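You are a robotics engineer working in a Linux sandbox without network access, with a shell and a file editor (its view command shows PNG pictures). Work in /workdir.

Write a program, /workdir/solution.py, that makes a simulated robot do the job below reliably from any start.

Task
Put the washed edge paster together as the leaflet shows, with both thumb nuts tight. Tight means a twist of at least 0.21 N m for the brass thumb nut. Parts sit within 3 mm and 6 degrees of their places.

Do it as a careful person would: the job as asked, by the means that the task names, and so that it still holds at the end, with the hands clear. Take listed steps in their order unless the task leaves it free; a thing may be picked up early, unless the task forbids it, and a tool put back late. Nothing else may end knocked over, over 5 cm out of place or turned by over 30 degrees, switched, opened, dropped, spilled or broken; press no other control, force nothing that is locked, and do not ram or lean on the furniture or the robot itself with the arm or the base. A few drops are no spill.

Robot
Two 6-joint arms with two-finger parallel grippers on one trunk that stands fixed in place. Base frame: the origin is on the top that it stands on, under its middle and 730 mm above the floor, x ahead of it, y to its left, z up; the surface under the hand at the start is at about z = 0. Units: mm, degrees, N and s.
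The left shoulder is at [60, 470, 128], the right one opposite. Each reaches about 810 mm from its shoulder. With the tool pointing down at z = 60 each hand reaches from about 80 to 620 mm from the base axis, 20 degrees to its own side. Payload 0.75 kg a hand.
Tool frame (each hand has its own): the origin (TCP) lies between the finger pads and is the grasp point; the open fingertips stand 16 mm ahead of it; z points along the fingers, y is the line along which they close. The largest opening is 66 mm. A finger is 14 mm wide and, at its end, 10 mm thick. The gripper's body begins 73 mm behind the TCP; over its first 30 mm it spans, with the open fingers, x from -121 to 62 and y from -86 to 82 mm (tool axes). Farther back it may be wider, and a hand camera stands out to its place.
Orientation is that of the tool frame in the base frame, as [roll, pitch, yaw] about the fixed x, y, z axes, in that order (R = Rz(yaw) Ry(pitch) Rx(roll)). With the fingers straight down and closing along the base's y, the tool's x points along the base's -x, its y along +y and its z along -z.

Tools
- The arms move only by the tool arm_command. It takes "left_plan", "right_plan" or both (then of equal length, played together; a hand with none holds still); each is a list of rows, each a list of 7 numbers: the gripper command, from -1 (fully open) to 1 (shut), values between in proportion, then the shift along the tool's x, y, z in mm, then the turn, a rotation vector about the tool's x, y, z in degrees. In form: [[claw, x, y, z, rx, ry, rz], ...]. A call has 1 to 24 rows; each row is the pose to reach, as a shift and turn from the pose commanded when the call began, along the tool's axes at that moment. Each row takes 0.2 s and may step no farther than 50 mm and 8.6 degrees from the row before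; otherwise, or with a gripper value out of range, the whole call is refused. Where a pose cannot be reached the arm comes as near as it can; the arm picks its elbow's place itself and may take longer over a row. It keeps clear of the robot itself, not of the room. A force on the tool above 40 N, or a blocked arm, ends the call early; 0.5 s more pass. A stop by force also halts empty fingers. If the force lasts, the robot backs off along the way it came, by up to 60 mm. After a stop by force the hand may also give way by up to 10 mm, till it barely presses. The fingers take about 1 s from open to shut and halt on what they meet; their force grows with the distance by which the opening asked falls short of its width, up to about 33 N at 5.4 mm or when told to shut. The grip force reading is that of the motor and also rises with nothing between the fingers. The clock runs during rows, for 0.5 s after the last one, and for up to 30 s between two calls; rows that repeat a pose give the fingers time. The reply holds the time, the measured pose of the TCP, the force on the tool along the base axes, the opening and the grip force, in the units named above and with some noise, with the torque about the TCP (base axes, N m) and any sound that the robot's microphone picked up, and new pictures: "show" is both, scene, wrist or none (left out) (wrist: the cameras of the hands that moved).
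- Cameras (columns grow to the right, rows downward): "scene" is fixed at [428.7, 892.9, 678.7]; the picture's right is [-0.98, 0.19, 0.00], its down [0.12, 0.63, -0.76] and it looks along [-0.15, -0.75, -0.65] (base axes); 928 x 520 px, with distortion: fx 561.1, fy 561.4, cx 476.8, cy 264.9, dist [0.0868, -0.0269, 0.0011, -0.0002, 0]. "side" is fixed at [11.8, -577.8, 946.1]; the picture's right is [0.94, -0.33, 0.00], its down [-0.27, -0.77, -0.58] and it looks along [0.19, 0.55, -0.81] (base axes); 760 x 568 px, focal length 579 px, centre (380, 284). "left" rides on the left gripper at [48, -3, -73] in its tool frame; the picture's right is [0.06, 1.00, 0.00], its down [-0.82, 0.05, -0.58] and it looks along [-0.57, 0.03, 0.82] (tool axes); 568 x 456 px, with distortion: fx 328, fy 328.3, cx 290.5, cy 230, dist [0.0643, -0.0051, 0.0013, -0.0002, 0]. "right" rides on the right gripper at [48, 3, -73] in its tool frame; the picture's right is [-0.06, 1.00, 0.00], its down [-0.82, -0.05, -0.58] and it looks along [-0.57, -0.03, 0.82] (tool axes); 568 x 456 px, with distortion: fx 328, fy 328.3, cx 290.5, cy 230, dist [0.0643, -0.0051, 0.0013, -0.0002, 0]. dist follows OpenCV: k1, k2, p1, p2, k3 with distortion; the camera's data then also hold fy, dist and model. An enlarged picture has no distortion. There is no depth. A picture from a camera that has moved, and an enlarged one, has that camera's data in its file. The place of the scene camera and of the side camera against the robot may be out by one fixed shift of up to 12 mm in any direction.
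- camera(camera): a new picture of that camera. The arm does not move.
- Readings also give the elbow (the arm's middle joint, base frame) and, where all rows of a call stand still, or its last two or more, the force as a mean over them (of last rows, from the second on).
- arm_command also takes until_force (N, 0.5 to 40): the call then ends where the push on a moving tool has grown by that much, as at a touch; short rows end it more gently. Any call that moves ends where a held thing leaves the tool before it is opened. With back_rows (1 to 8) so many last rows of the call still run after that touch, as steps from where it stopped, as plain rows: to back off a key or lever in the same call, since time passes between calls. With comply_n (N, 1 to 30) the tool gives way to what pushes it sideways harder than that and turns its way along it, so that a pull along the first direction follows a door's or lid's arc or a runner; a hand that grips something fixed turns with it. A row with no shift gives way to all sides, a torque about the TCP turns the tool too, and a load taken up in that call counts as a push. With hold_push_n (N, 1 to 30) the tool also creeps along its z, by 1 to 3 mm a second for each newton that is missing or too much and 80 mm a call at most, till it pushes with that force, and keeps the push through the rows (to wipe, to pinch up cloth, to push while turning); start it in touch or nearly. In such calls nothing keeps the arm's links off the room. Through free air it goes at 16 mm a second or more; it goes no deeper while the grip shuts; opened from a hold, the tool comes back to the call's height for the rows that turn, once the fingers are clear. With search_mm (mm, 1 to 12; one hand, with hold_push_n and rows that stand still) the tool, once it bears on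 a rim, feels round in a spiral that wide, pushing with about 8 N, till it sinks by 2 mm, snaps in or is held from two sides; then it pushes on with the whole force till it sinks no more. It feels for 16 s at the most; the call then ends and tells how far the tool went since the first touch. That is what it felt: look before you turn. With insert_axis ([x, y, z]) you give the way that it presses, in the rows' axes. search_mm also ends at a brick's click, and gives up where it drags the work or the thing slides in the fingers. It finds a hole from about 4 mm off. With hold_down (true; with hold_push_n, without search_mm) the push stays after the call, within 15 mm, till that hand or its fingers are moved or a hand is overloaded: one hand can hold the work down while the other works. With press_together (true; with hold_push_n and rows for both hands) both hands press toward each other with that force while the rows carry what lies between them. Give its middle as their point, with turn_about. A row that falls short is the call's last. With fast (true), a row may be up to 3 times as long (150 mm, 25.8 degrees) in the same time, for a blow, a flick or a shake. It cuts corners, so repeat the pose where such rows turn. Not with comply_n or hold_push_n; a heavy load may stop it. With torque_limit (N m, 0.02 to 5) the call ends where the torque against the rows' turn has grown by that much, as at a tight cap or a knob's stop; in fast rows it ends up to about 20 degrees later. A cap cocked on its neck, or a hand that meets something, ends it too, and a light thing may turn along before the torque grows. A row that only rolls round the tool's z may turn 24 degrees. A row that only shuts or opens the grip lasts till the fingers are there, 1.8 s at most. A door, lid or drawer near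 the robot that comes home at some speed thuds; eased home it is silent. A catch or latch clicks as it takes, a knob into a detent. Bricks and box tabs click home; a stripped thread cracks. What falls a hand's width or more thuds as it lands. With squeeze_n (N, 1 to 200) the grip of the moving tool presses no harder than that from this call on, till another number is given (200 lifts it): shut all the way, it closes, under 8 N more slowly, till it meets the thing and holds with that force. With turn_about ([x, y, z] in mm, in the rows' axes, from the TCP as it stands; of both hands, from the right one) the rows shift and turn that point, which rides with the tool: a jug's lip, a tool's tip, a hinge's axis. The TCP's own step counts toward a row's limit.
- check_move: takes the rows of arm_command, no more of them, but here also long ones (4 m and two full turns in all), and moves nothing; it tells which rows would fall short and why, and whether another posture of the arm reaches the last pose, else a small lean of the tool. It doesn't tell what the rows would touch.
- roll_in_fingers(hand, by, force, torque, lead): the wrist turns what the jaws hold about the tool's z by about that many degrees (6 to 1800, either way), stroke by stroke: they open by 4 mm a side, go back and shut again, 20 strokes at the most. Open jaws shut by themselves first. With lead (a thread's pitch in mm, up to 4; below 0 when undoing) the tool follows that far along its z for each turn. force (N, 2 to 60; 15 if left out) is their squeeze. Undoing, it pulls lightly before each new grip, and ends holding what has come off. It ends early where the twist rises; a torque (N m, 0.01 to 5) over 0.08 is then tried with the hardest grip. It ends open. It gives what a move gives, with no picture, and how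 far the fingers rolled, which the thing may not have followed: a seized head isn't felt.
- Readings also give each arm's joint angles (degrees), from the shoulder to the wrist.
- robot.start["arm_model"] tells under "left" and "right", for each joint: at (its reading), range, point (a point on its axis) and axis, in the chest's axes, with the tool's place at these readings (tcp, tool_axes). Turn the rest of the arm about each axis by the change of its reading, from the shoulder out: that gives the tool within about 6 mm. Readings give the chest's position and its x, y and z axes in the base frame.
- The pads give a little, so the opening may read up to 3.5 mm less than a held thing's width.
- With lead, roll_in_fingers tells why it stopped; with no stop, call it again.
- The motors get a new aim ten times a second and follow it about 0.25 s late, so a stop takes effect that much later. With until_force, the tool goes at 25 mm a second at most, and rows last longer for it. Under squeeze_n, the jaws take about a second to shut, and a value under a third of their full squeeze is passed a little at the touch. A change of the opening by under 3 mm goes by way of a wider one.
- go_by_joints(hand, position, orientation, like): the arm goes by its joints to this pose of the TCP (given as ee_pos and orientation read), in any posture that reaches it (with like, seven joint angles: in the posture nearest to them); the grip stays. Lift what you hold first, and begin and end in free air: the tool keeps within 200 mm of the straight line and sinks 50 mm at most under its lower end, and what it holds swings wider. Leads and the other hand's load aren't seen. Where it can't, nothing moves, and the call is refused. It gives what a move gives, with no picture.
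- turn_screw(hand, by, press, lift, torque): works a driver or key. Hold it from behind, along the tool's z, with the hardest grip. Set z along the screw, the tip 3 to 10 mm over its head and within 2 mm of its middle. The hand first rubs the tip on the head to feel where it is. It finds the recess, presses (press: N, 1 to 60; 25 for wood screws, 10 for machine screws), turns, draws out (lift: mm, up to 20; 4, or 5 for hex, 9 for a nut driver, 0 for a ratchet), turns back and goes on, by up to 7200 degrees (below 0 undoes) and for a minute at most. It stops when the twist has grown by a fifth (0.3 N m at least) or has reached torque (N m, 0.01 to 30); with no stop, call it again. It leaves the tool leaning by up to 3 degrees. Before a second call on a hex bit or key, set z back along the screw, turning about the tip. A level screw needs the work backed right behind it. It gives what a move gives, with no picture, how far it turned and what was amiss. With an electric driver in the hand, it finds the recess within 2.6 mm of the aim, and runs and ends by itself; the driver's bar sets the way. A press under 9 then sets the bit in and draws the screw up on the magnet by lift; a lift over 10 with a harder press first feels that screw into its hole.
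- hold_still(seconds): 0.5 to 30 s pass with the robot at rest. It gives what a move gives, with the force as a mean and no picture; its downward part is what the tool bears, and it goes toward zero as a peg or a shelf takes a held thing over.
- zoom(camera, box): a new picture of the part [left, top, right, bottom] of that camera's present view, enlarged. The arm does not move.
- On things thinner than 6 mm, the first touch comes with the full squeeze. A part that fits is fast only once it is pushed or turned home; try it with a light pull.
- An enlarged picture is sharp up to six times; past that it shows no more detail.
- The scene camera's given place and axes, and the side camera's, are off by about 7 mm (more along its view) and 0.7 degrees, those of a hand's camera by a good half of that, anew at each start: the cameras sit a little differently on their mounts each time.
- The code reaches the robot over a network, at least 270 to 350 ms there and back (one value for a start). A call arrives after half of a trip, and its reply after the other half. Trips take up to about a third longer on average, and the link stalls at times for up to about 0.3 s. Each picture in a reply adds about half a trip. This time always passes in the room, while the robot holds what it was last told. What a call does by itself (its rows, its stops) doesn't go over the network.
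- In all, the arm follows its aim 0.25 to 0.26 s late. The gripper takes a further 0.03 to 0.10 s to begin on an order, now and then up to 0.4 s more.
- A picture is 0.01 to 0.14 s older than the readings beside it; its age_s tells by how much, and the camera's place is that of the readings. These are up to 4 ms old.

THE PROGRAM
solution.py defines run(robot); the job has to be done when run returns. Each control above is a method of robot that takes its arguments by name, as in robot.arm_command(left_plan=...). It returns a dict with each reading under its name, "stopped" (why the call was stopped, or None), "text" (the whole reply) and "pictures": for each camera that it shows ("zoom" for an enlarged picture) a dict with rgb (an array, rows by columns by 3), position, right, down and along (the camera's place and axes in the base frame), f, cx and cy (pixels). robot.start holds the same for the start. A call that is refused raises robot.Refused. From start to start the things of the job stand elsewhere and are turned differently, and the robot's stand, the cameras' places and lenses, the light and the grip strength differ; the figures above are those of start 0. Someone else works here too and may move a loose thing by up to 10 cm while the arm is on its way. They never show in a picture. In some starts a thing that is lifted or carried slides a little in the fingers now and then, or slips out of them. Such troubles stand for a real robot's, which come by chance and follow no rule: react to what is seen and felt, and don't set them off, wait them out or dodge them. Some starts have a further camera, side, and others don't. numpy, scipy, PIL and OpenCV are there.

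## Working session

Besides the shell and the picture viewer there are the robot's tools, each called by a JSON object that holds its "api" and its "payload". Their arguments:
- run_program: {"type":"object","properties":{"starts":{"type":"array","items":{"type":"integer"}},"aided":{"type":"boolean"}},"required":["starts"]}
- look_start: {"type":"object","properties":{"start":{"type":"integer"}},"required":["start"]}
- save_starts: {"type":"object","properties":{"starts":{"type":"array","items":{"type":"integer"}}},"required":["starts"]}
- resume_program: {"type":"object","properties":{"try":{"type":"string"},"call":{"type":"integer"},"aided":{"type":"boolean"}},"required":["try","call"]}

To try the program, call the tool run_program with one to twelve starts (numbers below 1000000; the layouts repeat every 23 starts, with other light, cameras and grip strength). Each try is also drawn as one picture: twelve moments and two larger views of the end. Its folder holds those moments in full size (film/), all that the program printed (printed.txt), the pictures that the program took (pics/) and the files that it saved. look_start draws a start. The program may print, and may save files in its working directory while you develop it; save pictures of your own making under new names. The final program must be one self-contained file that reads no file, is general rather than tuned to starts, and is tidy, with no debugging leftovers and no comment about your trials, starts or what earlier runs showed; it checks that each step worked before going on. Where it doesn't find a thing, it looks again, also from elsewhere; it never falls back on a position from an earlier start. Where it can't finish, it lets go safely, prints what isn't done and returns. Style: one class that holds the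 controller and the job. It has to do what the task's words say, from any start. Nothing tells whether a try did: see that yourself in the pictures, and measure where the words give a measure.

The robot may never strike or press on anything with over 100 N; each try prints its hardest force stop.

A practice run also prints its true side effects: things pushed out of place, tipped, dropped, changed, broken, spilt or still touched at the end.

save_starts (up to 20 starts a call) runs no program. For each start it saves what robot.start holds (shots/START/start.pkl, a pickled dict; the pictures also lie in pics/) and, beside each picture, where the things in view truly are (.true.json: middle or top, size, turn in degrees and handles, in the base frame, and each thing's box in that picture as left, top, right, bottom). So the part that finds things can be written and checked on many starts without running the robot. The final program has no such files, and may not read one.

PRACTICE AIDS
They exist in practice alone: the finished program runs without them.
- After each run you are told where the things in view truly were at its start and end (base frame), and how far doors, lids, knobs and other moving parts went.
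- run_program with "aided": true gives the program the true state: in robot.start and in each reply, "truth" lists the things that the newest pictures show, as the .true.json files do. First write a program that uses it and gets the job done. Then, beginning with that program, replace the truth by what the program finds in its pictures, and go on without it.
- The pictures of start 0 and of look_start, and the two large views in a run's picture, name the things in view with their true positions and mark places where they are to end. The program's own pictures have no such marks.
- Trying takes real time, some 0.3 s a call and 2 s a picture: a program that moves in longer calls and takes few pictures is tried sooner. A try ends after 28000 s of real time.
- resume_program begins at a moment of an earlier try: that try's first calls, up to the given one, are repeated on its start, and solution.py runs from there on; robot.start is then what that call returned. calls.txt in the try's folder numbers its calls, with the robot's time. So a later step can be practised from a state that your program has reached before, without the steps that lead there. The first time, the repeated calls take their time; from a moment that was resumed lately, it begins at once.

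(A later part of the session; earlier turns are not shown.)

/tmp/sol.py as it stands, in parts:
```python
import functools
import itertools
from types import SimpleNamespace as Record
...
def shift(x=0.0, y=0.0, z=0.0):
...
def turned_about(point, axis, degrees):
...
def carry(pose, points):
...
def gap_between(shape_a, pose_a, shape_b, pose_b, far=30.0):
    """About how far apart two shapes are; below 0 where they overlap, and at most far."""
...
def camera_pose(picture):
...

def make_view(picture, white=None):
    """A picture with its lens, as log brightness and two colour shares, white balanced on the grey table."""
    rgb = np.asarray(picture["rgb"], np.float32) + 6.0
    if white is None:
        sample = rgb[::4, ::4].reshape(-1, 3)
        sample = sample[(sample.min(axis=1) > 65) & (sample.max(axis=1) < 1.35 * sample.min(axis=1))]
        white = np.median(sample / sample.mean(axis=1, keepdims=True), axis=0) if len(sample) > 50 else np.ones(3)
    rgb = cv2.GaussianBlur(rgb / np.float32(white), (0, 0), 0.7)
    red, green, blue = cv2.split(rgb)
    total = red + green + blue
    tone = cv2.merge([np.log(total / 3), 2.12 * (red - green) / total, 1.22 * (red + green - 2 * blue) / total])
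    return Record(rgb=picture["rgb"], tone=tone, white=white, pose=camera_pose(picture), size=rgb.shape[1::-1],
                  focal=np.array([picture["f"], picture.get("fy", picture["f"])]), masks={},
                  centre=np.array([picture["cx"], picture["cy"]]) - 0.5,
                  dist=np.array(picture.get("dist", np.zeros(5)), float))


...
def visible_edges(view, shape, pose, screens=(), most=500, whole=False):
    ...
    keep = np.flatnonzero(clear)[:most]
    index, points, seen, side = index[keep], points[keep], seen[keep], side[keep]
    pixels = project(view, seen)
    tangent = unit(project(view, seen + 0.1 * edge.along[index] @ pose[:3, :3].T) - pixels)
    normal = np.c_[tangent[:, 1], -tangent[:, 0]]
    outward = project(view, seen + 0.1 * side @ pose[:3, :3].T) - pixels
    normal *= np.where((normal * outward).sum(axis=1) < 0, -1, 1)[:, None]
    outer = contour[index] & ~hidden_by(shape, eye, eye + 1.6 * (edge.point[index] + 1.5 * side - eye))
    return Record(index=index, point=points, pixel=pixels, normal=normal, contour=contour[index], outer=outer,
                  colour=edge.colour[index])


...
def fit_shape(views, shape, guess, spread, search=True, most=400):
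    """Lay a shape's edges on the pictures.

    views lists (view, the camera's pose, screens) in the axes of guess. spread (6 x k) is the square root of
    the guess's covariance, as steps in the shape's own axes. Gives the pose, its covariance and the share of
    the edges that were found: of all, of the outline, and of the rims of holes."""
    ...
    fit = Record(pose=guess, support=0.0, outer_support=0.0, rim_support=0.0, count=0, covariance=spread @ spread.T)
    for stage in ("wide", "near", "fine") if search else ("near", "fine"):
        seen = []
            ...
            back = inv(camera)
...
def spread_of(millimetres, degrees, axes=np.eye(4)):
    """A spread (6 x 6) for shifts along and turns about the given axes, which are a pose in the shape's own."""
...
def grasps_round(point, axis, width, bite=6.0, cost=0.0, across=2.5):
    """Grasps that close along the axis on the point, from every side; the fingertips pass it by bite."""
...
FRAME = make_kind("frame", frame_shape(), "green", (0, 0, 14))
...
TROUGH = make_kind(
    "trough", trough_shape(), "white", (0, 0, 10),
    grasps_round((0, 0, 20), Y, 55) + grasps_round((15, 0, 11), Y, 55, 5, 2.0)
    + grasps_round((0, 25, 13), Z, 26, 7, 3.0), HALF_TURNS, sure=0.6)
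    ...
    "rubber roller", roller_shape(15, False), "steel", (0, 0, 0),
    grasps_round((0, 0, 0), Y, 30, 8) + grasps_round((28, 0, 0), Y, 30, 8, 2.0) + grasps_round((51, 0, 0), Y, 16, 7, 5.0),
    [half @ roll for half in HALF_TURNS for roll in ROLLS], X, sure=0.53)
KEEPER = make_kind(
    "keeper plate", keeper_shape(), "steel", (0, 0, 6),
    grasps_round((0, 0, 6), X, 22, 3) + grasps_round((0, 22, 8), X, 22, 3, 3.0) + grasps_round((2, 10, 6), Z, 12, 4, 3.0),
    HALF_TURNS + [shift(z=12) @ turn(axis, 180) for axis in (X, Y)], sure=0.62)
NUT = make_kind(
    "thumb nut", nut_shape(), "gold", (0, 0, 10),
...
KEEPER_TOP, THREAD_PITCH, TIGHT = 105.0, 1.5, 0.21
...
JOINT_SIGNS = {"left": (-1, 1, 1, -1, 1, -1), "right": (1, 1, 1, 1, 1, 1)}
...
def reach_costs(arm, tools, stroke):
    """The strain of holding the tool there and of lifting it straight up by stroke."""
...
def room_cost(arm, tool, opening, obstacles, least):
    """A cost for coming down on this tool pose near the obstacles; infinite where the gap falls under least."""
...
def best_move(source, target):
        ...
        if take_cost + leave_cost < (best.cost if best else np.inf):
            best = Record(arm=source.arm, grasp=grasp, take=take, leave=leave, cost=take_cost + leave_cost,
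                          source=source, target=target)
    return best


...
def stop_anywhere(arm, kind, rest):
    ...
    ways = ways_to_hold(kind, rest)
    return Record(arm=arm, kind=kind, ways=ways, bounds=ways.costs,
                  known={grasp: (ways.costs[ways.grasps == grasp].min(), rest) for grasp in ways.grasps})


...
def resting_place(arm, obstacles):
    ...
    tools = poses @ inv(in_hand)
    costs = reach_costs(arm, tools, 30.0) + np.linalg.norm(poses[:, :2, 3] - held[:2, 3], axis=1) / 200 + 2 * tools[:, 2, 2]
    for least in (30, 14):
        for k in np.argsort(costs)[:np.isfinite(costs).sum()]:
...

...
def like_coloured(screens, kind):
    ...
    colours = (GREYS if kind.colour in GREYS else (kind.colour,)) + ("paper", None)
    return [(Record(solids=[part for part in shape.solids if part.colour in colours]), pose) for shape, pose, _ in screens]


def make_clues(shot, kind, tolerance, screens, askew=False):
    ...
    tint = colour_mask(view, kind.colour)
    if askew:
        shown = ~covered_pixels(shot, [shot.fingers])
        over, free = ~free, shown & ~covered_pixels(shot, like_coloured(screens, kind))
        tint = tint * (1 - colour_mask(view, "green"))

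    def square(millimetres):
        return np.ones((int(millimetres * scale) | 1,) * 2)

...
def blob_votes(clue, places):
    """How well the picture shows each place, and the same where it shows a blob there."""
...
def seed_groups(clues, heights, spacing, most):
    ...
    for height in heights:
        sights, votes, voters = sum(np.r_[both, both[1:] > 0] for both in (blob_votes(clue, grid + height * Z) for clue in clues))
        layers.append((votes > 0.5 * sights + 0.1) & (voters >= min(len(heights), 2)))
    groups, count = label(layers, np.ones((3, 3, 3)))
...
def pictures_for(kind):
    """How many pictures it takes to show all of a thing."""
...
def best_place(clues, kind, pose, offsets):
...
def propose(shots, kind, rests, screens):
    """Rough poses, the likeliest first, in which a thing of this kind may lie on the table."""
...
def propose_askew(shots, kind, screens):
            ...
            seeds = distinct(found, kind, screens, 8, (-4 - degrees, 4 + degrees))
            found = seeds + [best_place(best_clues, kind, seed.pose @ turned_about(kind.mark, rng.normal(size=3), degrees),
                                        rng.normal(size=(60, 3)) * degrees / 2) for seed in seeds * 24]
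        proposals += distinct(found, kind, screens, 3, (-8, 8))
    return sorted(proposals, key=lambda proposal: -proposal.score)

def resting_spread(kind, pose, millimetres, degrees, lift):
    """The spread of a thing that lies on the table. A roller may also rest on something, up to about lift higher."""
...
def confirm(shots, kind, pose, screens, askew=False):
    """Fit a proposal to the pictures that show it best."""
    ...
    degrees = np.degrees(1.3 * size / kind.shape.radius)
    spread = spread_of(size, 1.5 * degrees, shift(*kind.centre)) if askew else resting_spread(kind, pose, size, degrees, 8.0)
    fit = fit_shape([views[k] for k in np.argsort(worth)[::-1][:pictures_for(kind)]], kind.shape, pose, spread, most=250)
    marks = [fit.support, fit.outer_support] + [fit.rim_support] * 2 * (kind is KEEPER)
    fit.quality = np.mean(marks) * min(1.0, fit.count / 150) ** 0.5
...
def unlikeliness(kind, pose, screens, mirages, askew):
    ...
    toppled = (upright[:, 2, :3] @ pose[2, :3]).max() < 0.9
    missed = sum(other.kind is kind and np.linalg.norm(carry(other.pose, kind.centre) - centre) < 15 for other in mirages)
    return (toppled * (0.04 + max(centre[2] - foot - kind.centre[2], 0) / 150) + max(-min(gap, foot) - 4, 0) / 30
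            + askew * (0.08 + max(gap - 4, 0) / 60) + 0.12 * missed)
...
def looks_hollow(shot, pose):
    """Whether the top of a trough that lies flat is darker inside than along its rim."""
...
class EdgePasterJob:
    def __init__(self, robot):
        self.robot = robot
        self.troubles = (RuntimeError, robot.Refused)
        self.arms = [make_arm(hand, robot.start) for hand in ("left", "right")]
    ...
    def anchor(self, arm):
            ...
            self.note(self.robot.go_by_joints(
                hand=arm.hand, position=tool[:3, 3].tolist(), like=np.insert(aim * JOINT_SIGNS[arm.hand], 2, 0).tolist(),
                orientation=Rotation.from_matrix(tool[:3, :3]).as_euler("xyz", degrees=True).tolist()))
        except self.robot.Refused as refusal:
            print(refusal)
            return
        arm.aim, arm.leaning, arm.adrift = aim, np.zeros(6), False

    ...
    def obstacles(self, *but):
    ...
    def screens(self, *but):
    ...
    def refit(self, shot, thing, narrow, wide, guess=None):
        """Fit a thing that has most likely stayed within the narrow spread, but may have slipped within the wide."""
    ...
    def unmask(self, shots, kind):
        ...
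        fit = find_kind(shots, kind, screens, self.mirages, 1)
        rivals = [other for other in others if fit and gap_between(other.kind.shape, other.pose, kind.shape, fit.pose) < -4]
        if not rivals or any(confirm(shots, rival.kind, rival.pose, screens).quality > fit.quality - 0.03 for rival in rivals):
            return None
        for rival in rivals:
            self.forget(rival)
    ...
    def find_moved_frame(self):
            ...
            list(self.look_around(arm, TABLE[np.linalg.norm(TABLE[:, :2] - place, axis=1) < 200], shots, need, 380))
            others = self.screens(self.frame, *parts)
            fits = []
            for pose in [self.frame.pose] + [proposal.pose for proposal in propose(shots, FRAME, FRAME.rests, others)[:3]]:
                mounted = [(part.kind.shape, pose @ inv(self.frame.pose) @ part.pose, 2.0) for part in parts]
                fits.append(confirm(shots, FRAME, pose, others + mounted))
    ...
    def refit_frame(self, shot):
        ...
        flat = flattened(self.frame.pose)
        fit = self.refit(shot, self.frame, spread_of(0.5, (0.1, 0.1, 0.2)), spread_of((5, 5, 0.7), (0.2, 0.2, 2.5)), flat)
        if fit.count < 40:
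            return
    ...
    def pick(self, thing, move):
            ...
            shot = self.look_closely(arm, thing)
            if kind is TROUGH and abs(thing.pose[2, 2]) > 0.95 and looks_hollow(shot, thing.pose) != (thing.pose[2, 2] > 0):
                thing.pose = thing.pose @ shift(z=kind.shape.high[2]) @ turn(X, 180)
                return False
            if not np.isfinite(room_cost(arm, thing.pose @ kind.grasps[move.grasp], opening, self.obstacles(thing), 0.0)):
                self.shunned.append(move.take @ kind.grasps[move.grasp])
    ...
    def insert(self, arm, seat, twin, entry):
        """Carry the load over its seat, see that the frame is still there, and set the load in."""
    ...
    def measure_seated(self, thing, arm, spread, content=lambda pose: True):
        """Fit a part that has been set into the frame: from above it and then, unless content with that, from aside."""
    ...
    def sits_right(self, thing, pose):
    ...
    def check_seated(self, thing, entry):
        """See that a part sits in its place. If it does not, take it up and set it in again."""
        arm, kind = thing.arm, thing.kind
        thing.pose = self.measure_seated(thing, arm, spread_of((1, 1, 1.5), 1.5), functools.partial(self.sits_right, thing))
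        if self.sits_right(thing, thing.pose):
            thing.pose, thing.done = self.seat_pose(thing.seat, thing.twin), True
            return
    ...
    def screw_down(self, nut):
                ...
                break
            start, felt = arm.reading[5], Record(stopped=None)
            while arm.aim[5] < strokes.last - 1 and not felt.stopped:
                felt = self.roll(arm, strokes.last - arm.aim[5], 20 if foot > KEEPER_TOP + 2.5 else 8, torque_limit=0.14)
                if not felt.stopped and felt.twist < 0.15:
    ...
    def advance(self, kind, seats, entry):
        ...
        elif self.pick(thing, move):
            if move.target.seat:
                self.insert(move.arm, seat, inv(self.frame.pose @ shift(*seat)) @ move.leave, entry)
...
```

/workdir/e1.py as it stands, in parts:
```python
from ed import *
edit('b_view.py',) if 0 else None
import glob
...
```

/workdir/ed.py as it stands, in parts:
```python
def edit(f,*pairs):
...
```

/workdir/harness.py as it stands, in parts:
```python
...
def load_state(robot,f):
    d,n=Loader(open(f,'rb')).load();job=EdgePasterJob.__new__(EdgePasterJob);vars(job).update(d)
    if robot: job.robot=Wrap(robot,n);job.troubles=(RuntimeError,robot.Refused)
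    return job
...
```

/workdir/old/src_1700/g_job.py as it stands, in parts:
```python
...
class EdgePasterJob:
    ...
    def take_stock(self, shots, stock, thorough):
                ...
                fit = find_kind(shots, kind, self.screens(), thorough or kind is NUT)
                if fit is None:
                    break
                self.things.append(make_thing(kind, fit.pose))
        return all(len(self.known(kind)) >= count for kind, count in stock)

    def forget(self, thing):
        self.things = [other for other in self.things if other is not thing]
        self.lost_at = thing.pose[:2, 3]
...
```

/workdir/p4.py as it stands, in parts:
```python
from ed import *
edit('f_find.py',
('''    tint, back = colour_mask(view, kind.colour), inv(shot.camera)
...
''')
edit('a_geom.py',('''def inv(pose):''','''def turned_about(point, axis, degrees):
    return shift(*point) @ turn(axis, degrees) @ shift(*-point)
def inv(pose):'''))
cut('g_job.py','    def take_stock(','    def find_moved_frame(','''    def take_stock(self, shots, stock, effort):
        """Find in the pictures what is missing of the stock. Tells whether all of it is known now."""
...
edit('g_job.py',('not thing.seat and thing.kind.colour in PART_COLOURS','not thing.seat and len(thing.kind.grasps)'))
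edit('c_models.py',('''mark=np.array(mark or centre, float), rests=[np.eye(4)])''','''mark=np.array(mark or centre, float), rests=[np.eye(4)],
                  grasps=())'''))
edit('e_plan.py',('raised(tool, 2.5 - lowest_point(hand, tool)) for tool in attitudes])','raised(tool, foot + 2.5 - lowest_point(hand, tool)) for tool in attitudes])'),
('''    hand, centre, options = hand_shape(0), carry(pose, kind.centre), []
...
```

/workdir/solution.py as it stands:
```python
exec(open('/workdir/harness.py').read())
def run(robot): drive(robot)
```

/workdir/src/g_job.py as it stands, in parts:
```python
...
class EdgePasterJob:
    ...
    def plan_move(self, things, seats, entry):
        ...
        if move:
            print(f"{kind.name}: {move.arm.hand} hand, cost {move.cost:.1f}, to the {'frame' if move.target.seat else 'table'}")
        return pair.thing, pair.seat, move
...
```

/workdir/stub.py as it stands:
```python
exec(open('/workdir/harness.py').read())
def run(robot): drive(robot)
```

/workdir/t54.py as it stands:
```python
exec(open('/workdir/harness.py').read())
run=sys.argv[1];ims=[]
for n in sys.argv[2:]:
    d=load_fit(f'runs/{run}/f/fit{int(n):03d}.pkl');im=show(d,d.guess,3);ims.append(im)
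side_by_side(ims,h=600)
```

```bash
cd /workdir; python3 - <<'E'
from ed import *
edit('a_geom.py',('import functools\n','''"""Put the edge paster together as its leaflet shows, and tighten both thumb nuts.

The hands' cameras find the frame and the parts by laying the edges of their models on the pictures, and the frame
serves to calibrate both arms. Each part is then looked at closely, gripped, measured in the fingers, felt into its
place and looked at again. After a trouble the hands are emptied, what was lost is sought, and the step starts anew.
"""
import functools
'''))
edit('c_models.py',('''    grasps_round((0, 0, 0), Y, 30, 8) + grasps_round((28, 0, 0), Y, 30, 8, 2.0) + grasps_round((51, 0, 0), Y, 16, 7, 5.0),
''','''    grasps_round((0, 0, 0), Y, 30, 8) + grasps_round((28, 0, 0), Y, 30, 8, 2.0)
    + grasps_round((51, 0, 0), Y, 16, 7, 5.0),
'''),
('''    grasps_round((0, 0, 6), X, 22, 3) + grasps_round((0, 22, 8), X, 22, 3, 3.0) + grasps_round((2, 10, 6), Z, 12, 4, 3.0),
''','''    grasps_round((0, 0, 6), X, 22, 3) + grasps_round((0, 22, 8), X, 22, 3, 3.0)
    + grasps_round((2, 10, 6), Z, 12, 4, 3.0),
'''))
edit('e_plan.py',('''    costs = reach_costs(arm, tools, 30.0) + np.linalg.norm(poses[:, :2, 3] - held[:2, 3], axis=1) / 200 + 2 * tools[:, 2, 2]
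''','''    distances = np.linalg.norm(poses[:, :2, 3] - held[:2, 3], axis=1)
    costs = reach_costs(arm, tools, 30.0) + distances / 200 + 2 * tools[:, 2, 2]
'''))
edit('f_find.py',('''    return [(Record(solids=[part for part in shape.solids if part.colour in colours]), pose) for shape, pose, _ in screens]
''','''    return [(Record(solids=[part for part in shape.solids if part.colour in colours]), pose)
            for shape, pose, _ in screens]
'''),
('''        sights, votes, voters = sum(np.r_[both, both[1:] > 0] for both in (blob_votes(clue, grid + height * Z) for clue in clues))
''','''        ballots = (blob_votes(clue, grid + height * Z) for clue in clues)
        sights, votes, voters = sum(np.r_[ballot, ballot[1:] > 0] for ballot in ballots)
'''),
('''            found = seeds + [best_place(best_clues, kind, seed.pose @ turned_about(kind.mark, rng.normal(size=3), degrees),
                                        rng.normal(size=(60, 3)) * degrees / 2) for seed in seeds * 24]
''','''            found = seeds + [
                best_place(best_clues, kind, seed.pose @ turned_about(kind.mark, rng.normal(size=3), degrees),
                           rng.normal(size=(60, 3)) * degrees / 2) for seed in seeds * 24]
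'''),
('''    spread = spread_of(size, 1.5 * degrees, shift(*kind.centre)) if askew else resting_spread(kind, pose, size, degrees, 8.0)
    fit = fit_shape([views[k] for k in np.argsort(worth)[::-1][:pictures_for(kind)]], kind.shape, pose, spread, most=250)
''','''    if askew:
        spread = spread_of(size, 1.5 * degrees, shift(*kind.centre))
    else:
        spread = resting_spread(kind, pose, size, degrees, 8.0)
    best_views = [views[k] for k in np.argsort(worth)[::-1][:pictures_for(kind)]]
    fit = fit_shape(best_views, kind.shape, pose, spread, most=250)
'''),
('''    missed = sum(other.kind is kind and np.linalg.norm(carry(other.pose, kind.centre) - centre) < 15 for other in mirages)
''','''    missed = sum(np.linalg.norm(carry(other.pose, kind.centre) - centre) < 15
                 for other in mirages if other.kind is kind)
'''))
edit('g_job.py',('''                hand=arm.hand, position=tool[:3, 3].tolist(), like=np.insert(aim * JOINT_SIGNS[arm.hand], 2, 0).tolist(),
                orientation=Rotation.from_matrix(tool[:3, :3]).as_euler("xyz", degrees=True).tolist()))
        except self.robot.Refused as refusal:
            print(refusal)
            return
''','''                hand=arm.hand, position=tool[:3, 3].tolist(),
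                orientation=Rotation.from_matrix(tool[:3, :3]).as_euler("xyz", degrees=True).tolist(),
                like=np.insert(aim * JOINT_SIGNS[arm.hand], 2, 0).tolist()))
        except self.robot.Refused:
            return
'''),
('''        rivals = [other for other in others if fit and gap_between(other.kind.shape, other.pose, kind.shape, fit.pose) < -4]
        if not rivals or any(confirm(shots, rival.kind, rival.pose, screens).quality > fit.quality - 0.03 for rival in rivals):
            return None
''','''        if fit is None:
            return None
        rivals = [other for other in others if gap_between(other.kind.shape, other.pose, kind.shape, fit.pose) < -4]
        qualities = [confirm(shots, rival.kind, rival.pose, screens).quality for rival in rivals]
        if not rivals or max(qualities) > fit.quality - 0.03:
            return None
'''),
('''            others = self.screens(self.frame, *parts)
            fits = []
            for pose in [self.frame.pose] + [proposal.pose for proposal in propose(shots, FRAME, FRAME.rests, others)[:3]]:
''','''            others, fits = self.screens(self.frame, *parts), []
            proposals = propose(shots, FRAME, FRAME.rests, others)[:3]
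            for pose in [self.frame.pose] + [proposal.pose for proposal in proposals]:
'''),
('''        fit = self.refit(shot, self.frame, spread_of(0.5, (0.1, 0.1, 0.2)), spread_of((5, 5, 0.7), (0.2, 0.2, 2.5)), flat)
''','''        narrow, wide = spread_of(0.5, (0.1, 0.1, 0.2)), spread_of((5, 5, 0.7), (0.2, 0.2, 2.5))
        fit = self.refit(shot, self.frame, narrow, wide, flat)
'''),
('''            if kind is TROUGH and abs(thing.pose[2, 2]) > 0.95 and looks_hollow(shot, thing.pose) != (thing.pose[2, 2] > 0):
''','''            upward, tool = thing.pose[2, 2], thing.pose @ kind.grasps[move.grasp]
            if kind is TROUGH and abs(upward) > 0.95 and looks_hollow(shot, thing.pose) != (upward > 0):
'''),
('''room_cost(arm, thing.pose @ kind.grasps[move.grasp], opening, self.obstacles(thing), 0.0)''','''room_cost(arm, tool, opening, self.obstacles(thing), 0.0)'''),
('''        arm, kind = thing.arm, thing.kind
        thing.pose = self.measure_seated(thing, arm, spread_of((1, 1, 1.5), 1.5), functools.partial(self.sits_right, thing))
        if self.sits_right(thing, thing.pose):
''','''        arm, kind, content = thing.arm, thing.kind, functools.partial(self.sits_right, thing)
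        thing.pose = self.measure_seated(thing, arm, spread_of((1, 1, 1.5), 1.5), content)
        if content(thing.pose):
'''),
('''            start, felt = arm.reading[5], Record(stopped=None)
''','''            start, felt, step = arm.reading[5], Record(stopped=None), 20 if foot > KEEPER_TOP + 2.5 else 8
'''),
('''strokes.last - arm.aim[5], 20 if foot > KEEPER_TOP + 2.5 else 8, torque_limit=0.14)''','''strokes.last - arm.aim[5], step, torque_limit=0.14)'''),
('(RuntimeError, robot.Refused)','(RuntimeError, ValueError, robot.Refused)'))
E
sed -i 's/job.troubles=(RuntimeError,robot.Refused)/job.troubles=(RuntimeError,ValueError,robot.Refused)/' harness.py
python3 build.py /tmp/sol.py; awk 'length>120{print FILENAME": "FNR": "$0}' /tmp/sol.py
cat > lint.py <<'E'
import ast,sys,re
src=open(sys.argv[1]).read();tree=ast.parse(src)
for fn in ast.walk(tree):
    if isinstance(fn,(ast.FunctionDef,)):
        st={n.id for n in ast.walk(fn) if isinstance(n,ast.Name) and isinstance(n.ctx,ast.Store)}|{a.arg for a in fn.args.args}
        ld={n.id for n in ast.walk(fn) if isinstance(n,ast.Name) and isinstance(n.ctx,ast.Load)}
        if st-ld-{'_','self'}: print(fn.name,'unused',st-ld-{'_','self'})
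        if len(re.findall(r'\b'+fn.name+r'\b',src))<2: print('never called',fn.name)
        for a,d in zip(fn.args.args[::-1],fn.args.defaults[::-1]):
            pass
for n in tree.body:
    if isinstance(n,ast.Assign):
        for t in ast.walk(n.targets[0]):
            if isinstance(t,ast.Name) and len(re.findall(r'\b'+t.id+r'\b',src))<2: print('unused global',t.id)
attrs={n.attr for n in ast.walk(tree) if isinstance(n,ast.Attribute) and isinstance(n.ctx,ast.Load)}
kw={k.arg for n in ast.walk(tree) if isinstance(n,ast.Call) and getattr(n.func,'id','')=='Record' for k in n.keywords}|{n.attr for n in ast.walk(tree) if isinstance(n,ast.Attribute) and isinstance(n.ctx,ast.Store)}
print('fields never read',kw-attrs)
E
python3 lint.py /tmp/sol.py; grep -n "search=\|, False)" /tmp/sol.py
```

```text
2480 lines; 25 dropped; long: 0
never called __init__
fields never read {None, 'contour', 'source', 'rgb', 'white'}
399:def fit_shape(views, shape, guess, spread, search=True, most=400):
647:    "rubber roller", roller_shape(15, False), "steel", (0, 0, 0),
```

```bash
cd /workdir; grep -n "contour\|\.source\b\|search=" t13.py t1[0-2].py harness.py mc.py 2>/dev/null| cut -c1-160; head -c 1500 t13.py; grep -n "def overlay" -A14 *.py | head -40 | cut -c1-200
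```

```text
exec(open('/workdir/dev.py').read())
NAMES={'trough':TROUGH,'brass bearing':BRASS_BEARING,'blue bearing':BLUE_BEARING,'steel':STEEL_ROLLER,'rubber':RUBBER_ROLLER,'keeper':KEEPER,'thumb':NUT,'feed':FEED_TABLE,'wiper':WIPER,'frame':FRAME,'cradle':CRADLE,'leaflet':LEAFLET}
def thing_of(t):
    for n,k in NAMES.items():
        if n in t['name']:
            R=turn(Z,t['yaw'])
            if k is STEEL_ROLLER and t['centre'][2]<24:R=R@turn(Y,-3.2)
            if k is WIPER and t['centre'][2]<30:R=R@WIPER.rests[1]
            P=shift(*t['centre'])@R@shift(*-k.shape.middle)
            if k in(FRAME,CRADLE,LEAFLET):P[2,3]=0
            if k is WIPER:P[2,3]-=lowest_point(k.shape,P)
            return make_thing(k,P)
def truth_things(s):
    out=[]
    for f in glob.glob(f'/workdir/shots/{s}/pics/*.true.json'):
        for t in json.load(open(f))['things']:
            th=thing_of(t)
            if th and not any(o.kind is th.kind and np.linalg.norm(o.pose[:3,3]-th.pose[:3,3])<5 for o in out):out.append(th)
    return out
if __name__=='__main__':
  import io,contextlib
  for s in map(int,sys.argv[1:]):
    st=pickle.load(open(f'shots/{s}/start.pkl','rb'));job=EdgePasterJob(Record(start=st,Refused=KeyError));job.things=truth_things(s)
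    if not job.known(LEAFLET):job.things.append(make_thing(LEAFLET,shift(620,0,0)@turn(Z,-90)))
    job.frame=job.known(FRAME)[0];line=[];t0=time.time()
    for kind,seats,entry in STEPS:
        seats=list(seats)
        for k in range(6):
            cdev.py:10:def overlay(view,items,scale=2,crop=True,img=None):
dev.py-11-    im=cv2.resize(np.ascontiguousarray(view.rgb[:,:,::-1]),None,fx=scale,fy=scale,interpolation=cv2.INTER_CUBIC) if img is None else img
dev.py-12-    allp=[]
dev.py-13-    for shape,pose,screens in items:
dev.py-14-        e=visible_edges(view,shape,pose,screens,5000)
dev.py-15-        for p,o in zip(e.pixel,e.outer):
dev.py-16-            q=((p+0.5)*scale-0.5).round().astype(int)
dev.py-17-            im[max(q[1],0):q[1]+1+(scale>1.5),max(q[0],0):q[0]+1+(scale>1.5)]=(0,255,255) if o else (255,0,255)
dev.py-18-        allp.append(e.pixel)
dev.py-19-    if crop and sum(map(len,allp)):
dev.py-20-        p=np.vstack(allp)*scale; lo=np.maximum(p.min(0)-20,0).astype(int);hi=(p.max(0)+20).astype(int)
dev.py-21-        im=im[lo[1]:hi[1],lo[0]:hi[0]]
dev.py-22-    return im
dev.py-23-def cam_spread(pose_in_cam,mm=(4,4,4),deg=(2,2,2),pivot=(0,0,0)):
dev.py-24-    # spread of the shape (own axes) due to camera uncertainty
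```

```bash
cd /workdir; head -9 dev.py; python3 - <<'E'
from ed import *
edit('b_view.py',('def make_view(picture, white=None):','def make_view(picture):'),
('''    if white is None:
        sample = rgb[::4, ::4].reshape(-1, 3)
        sample = sample[(sample.min(axis=1) > 65) & (sample.max(axis=1) < 1.35 * sample.min(axis=1))]
        white = np.median(sample / sample.mean(axis=1, keepdims=True), axis=0) if len(sample) > 50 else np.ones(3)
''','''    greys = rgb[::4, ::4].reshape(-1, 3)
    greys = greys[(greys.min(axis=1) > 65) & (greys.max(axis=1) < 1.35 * greys.min(axis=1))]
    white = np.median(greys / greys.mean(axis=1, keepdims=True), axis=0) if len(greys) > 50 else np.ones(3)
'''),
('''    return Record(rgb=picture["rgb"], tone=tone, white=white, pose=camera_pose(picture), size=rgb.shape[1::-1],
                  focal=np.array([picture["f"], picture.get("fy", picture["f"])]), masks={},
''','''    return Record(tone=tone, pose=camera_pose(picture), size=rgb.shape[1::-1], masks={},
                  focal=np.array([picture["f"], picture.get("fy", picture["f"])]),
'''),
('''    return Record(index=index, point=points, pixel=pixels, normal=normal, contour=contour[index], outer=outer,
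                  colour=edge.colour[index])
''','''    return Record(index=index, point=points, pixel=pixels, normal=normal, outer=outer, colour=edge.colour[index])
'''),
('spread, search=True, most=400','spread, most=400'),(''' if search else ("near", "fine"):''',':'))
edit('e_plan.py',('''            best = Record(arm=source.arm, grasp=grasp, take=take, leave=leave, cost=take_cost + leave_cost,
                          source=source, target=target)
''','''            best = Record(arm=source.arm, grasp=grasp, take=take, leave=leave, cost=take_cost + leave_cost,
                          into_frame=target.seat)
'''),
('''    return Record(arm=arm, kind=kind, ways=ways, bounds=ways.costs,
''','''    return Record(arm=arm, kind=kind, seat=False, ways=ways, bounds=ways.costs,
'''))
edit('g_job.py',("'frame' if move.target.seat else","'frame' if move.into_frame else"),('if move.target.seat:','if move.into_frame:'))
s=open('dev.py').read()
s=s.replace('def overlay(','''_mv=make_view
def make_view(p,white=None):
    v=_mv(p);v.rgb=p['rgb'];v.white=None;return v
def overlay(''',1)
open('dev.py','w').write(s)
E
python3 build.py /tmp/sol.py; python3 lint.py /tmp/sol.py; grep -n "\.target\|\.source" src/*.py mc.py; export OMP_NUM_THREADS=1; python3 t54.py 054_start131 227; cat mc.py | head -60
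```

```text
import pickle,json,glob,sys,os,time
for _f in sorted(glob.glob('/workdir/src/*.py')):
    exec(compile(open(_f).read(),_f,'exec'))
sys.path.insert(0,"/workdir")
from mont import mont
np.set_printoptions(precision=2,suppress=True,linewidth=160)
def load_pic(f):
    if f.endswith('.pkl'): return pickle.load(open(f,'rb'))
    p=json.load(open(f[:-4]+'.json')); p['rgb']=cv2.imread(f)[:,:,::-1].copy(); return p
2478 lines; 25 dropped; long: 0
never called __init__
fields never read {None}
src/g_job.py:425:            relay = relay_moves(pair.sources, pair.targets, obstacles, kind.rests)
src/g_job.py:428:        move = move or righting_move(pair.sources, obstacles)
exec(open('/workdir/t13.py').read().split("if __name__")[0])
import io,contextlib
def permits(arm,tool,opening):
    h=hand_shape(opening)
    return all(gap_between(h,raised(tool,z),MAST,np.eye(4))>(13 if z<1 else 3) and gap_between(h,raised(tool,z),PEDESTAL,arm.shoulder)>22 for z in (0,40))
def scene(seed):
    rng=np.random.default_rng(seed);s=int(rng.integers(23))
    st=pickle.load(open(f'shots/{s}/start.pkl','rb'));job=EdgePasterJob(Record(start=st,Refused=KeyError));job.things=truth_things(s);job.permits=permits
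    if not job.known(LEAFLET):job.things.append(make_thing(LEAFLET,shift(620,0,0)@turn(Z,-90)))
    if not job.known(FRAME): return None
    job.frame=job.known(FRAME)[0]
    order=[(k,seats,j,e) for k,seats,e in STEPS for j in range(len(seats))];n=int(rng.integers(len(order)))
    for k,seats,j,e in order[:n]:
        c=[t for t in job.known(k) if not t.seat]
        if c: t=c[0];t.seat=seats[j];t.pose=job.frame.pose@shift(*seats[j])
    kind,seats,j,entry=order[n];c=[t for t in job.known(kind) if not t.seat]
    if not c: return None
    th=c[0];a=th.pose[:3,3]*(1,1,0);b=job.frame.pose[:3,3]
    w=rng.choice([0,0,rng.uniform(0,0.8)]);p=a+(b-a)*w
    rest=kind.rests[int(rng.integers(len(kind.rests)))] if rng.random()<0.5 else kind.rests[0]
    pose=shift(*p)@turn(Z,rng.uniform(0,360))@shift(*-carry(rest,kind.centre)*(1,1,0))@rest
    obs=job.obstacles(th)
    if gap_to(obs,kind.shape,pose)<0.5: return None
    way=turn(Z,rng.uniform(0,360))[:3,0];L=rng.exponential(70);hit=None
    for _ in range(int(min(L,220)/2)):
        q=shift(*2*way)@pose
        if gap_to(obs,kind.shape,q,5)<0.3:
            o=min(obs,key=lambda o:gap_between(kind.shape,q,*o));hit='mast' if o[0] is MAST else 'ped' if o[0] is PEDESTAL else [k.name for k in NAMES.values() if k.shape is o[0]][0];break
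        pose=q
    th.pose=pose
    return Record(job=job,th=th,seats=seats[j:j+1],entry=entry,hit=hit,s=s,rest=[i for i,r in enumerate(kind.rests) if r is rest][0])
def solve(c):
    with contextlib.redirect_stdout(io.StringIO()):
        _,seat,m=c.job.plan_move([c.th],c.seats,c.entry)
        if m: return 'move'
        p=plan_push(c.job.arms,c.th.kind,c.th.pose,c.job.obstacles(c.th),permits)
        return ('drag' if p.press else 'push') if p else 'DEAD'
if __name__=='__main__':
    seeds=eval(sys.argv[1]);only=len(sys.argv)>2
    for seed in seeds:
        c=scene(seed)
        if c is None: continue
        if only and not c.hit: print(seed,'free',flush=True);continue
        t0=time.time();r=solve(c);print(seed,r,c.th.kind.name.replace(' ','_'),'rest',c.rest,'hit',c.hit,'lay',c.s,c.th.pose[:2,3].round(),f'{time.time()-t0:.0f}s',flush=True)
```

```bash
cd /workdir; cp -r src old/c10; python3 build.py old/fallback2.py; cp stub.py solution.py
```

```text
2478 lines; 25 dropped; long: 0
```

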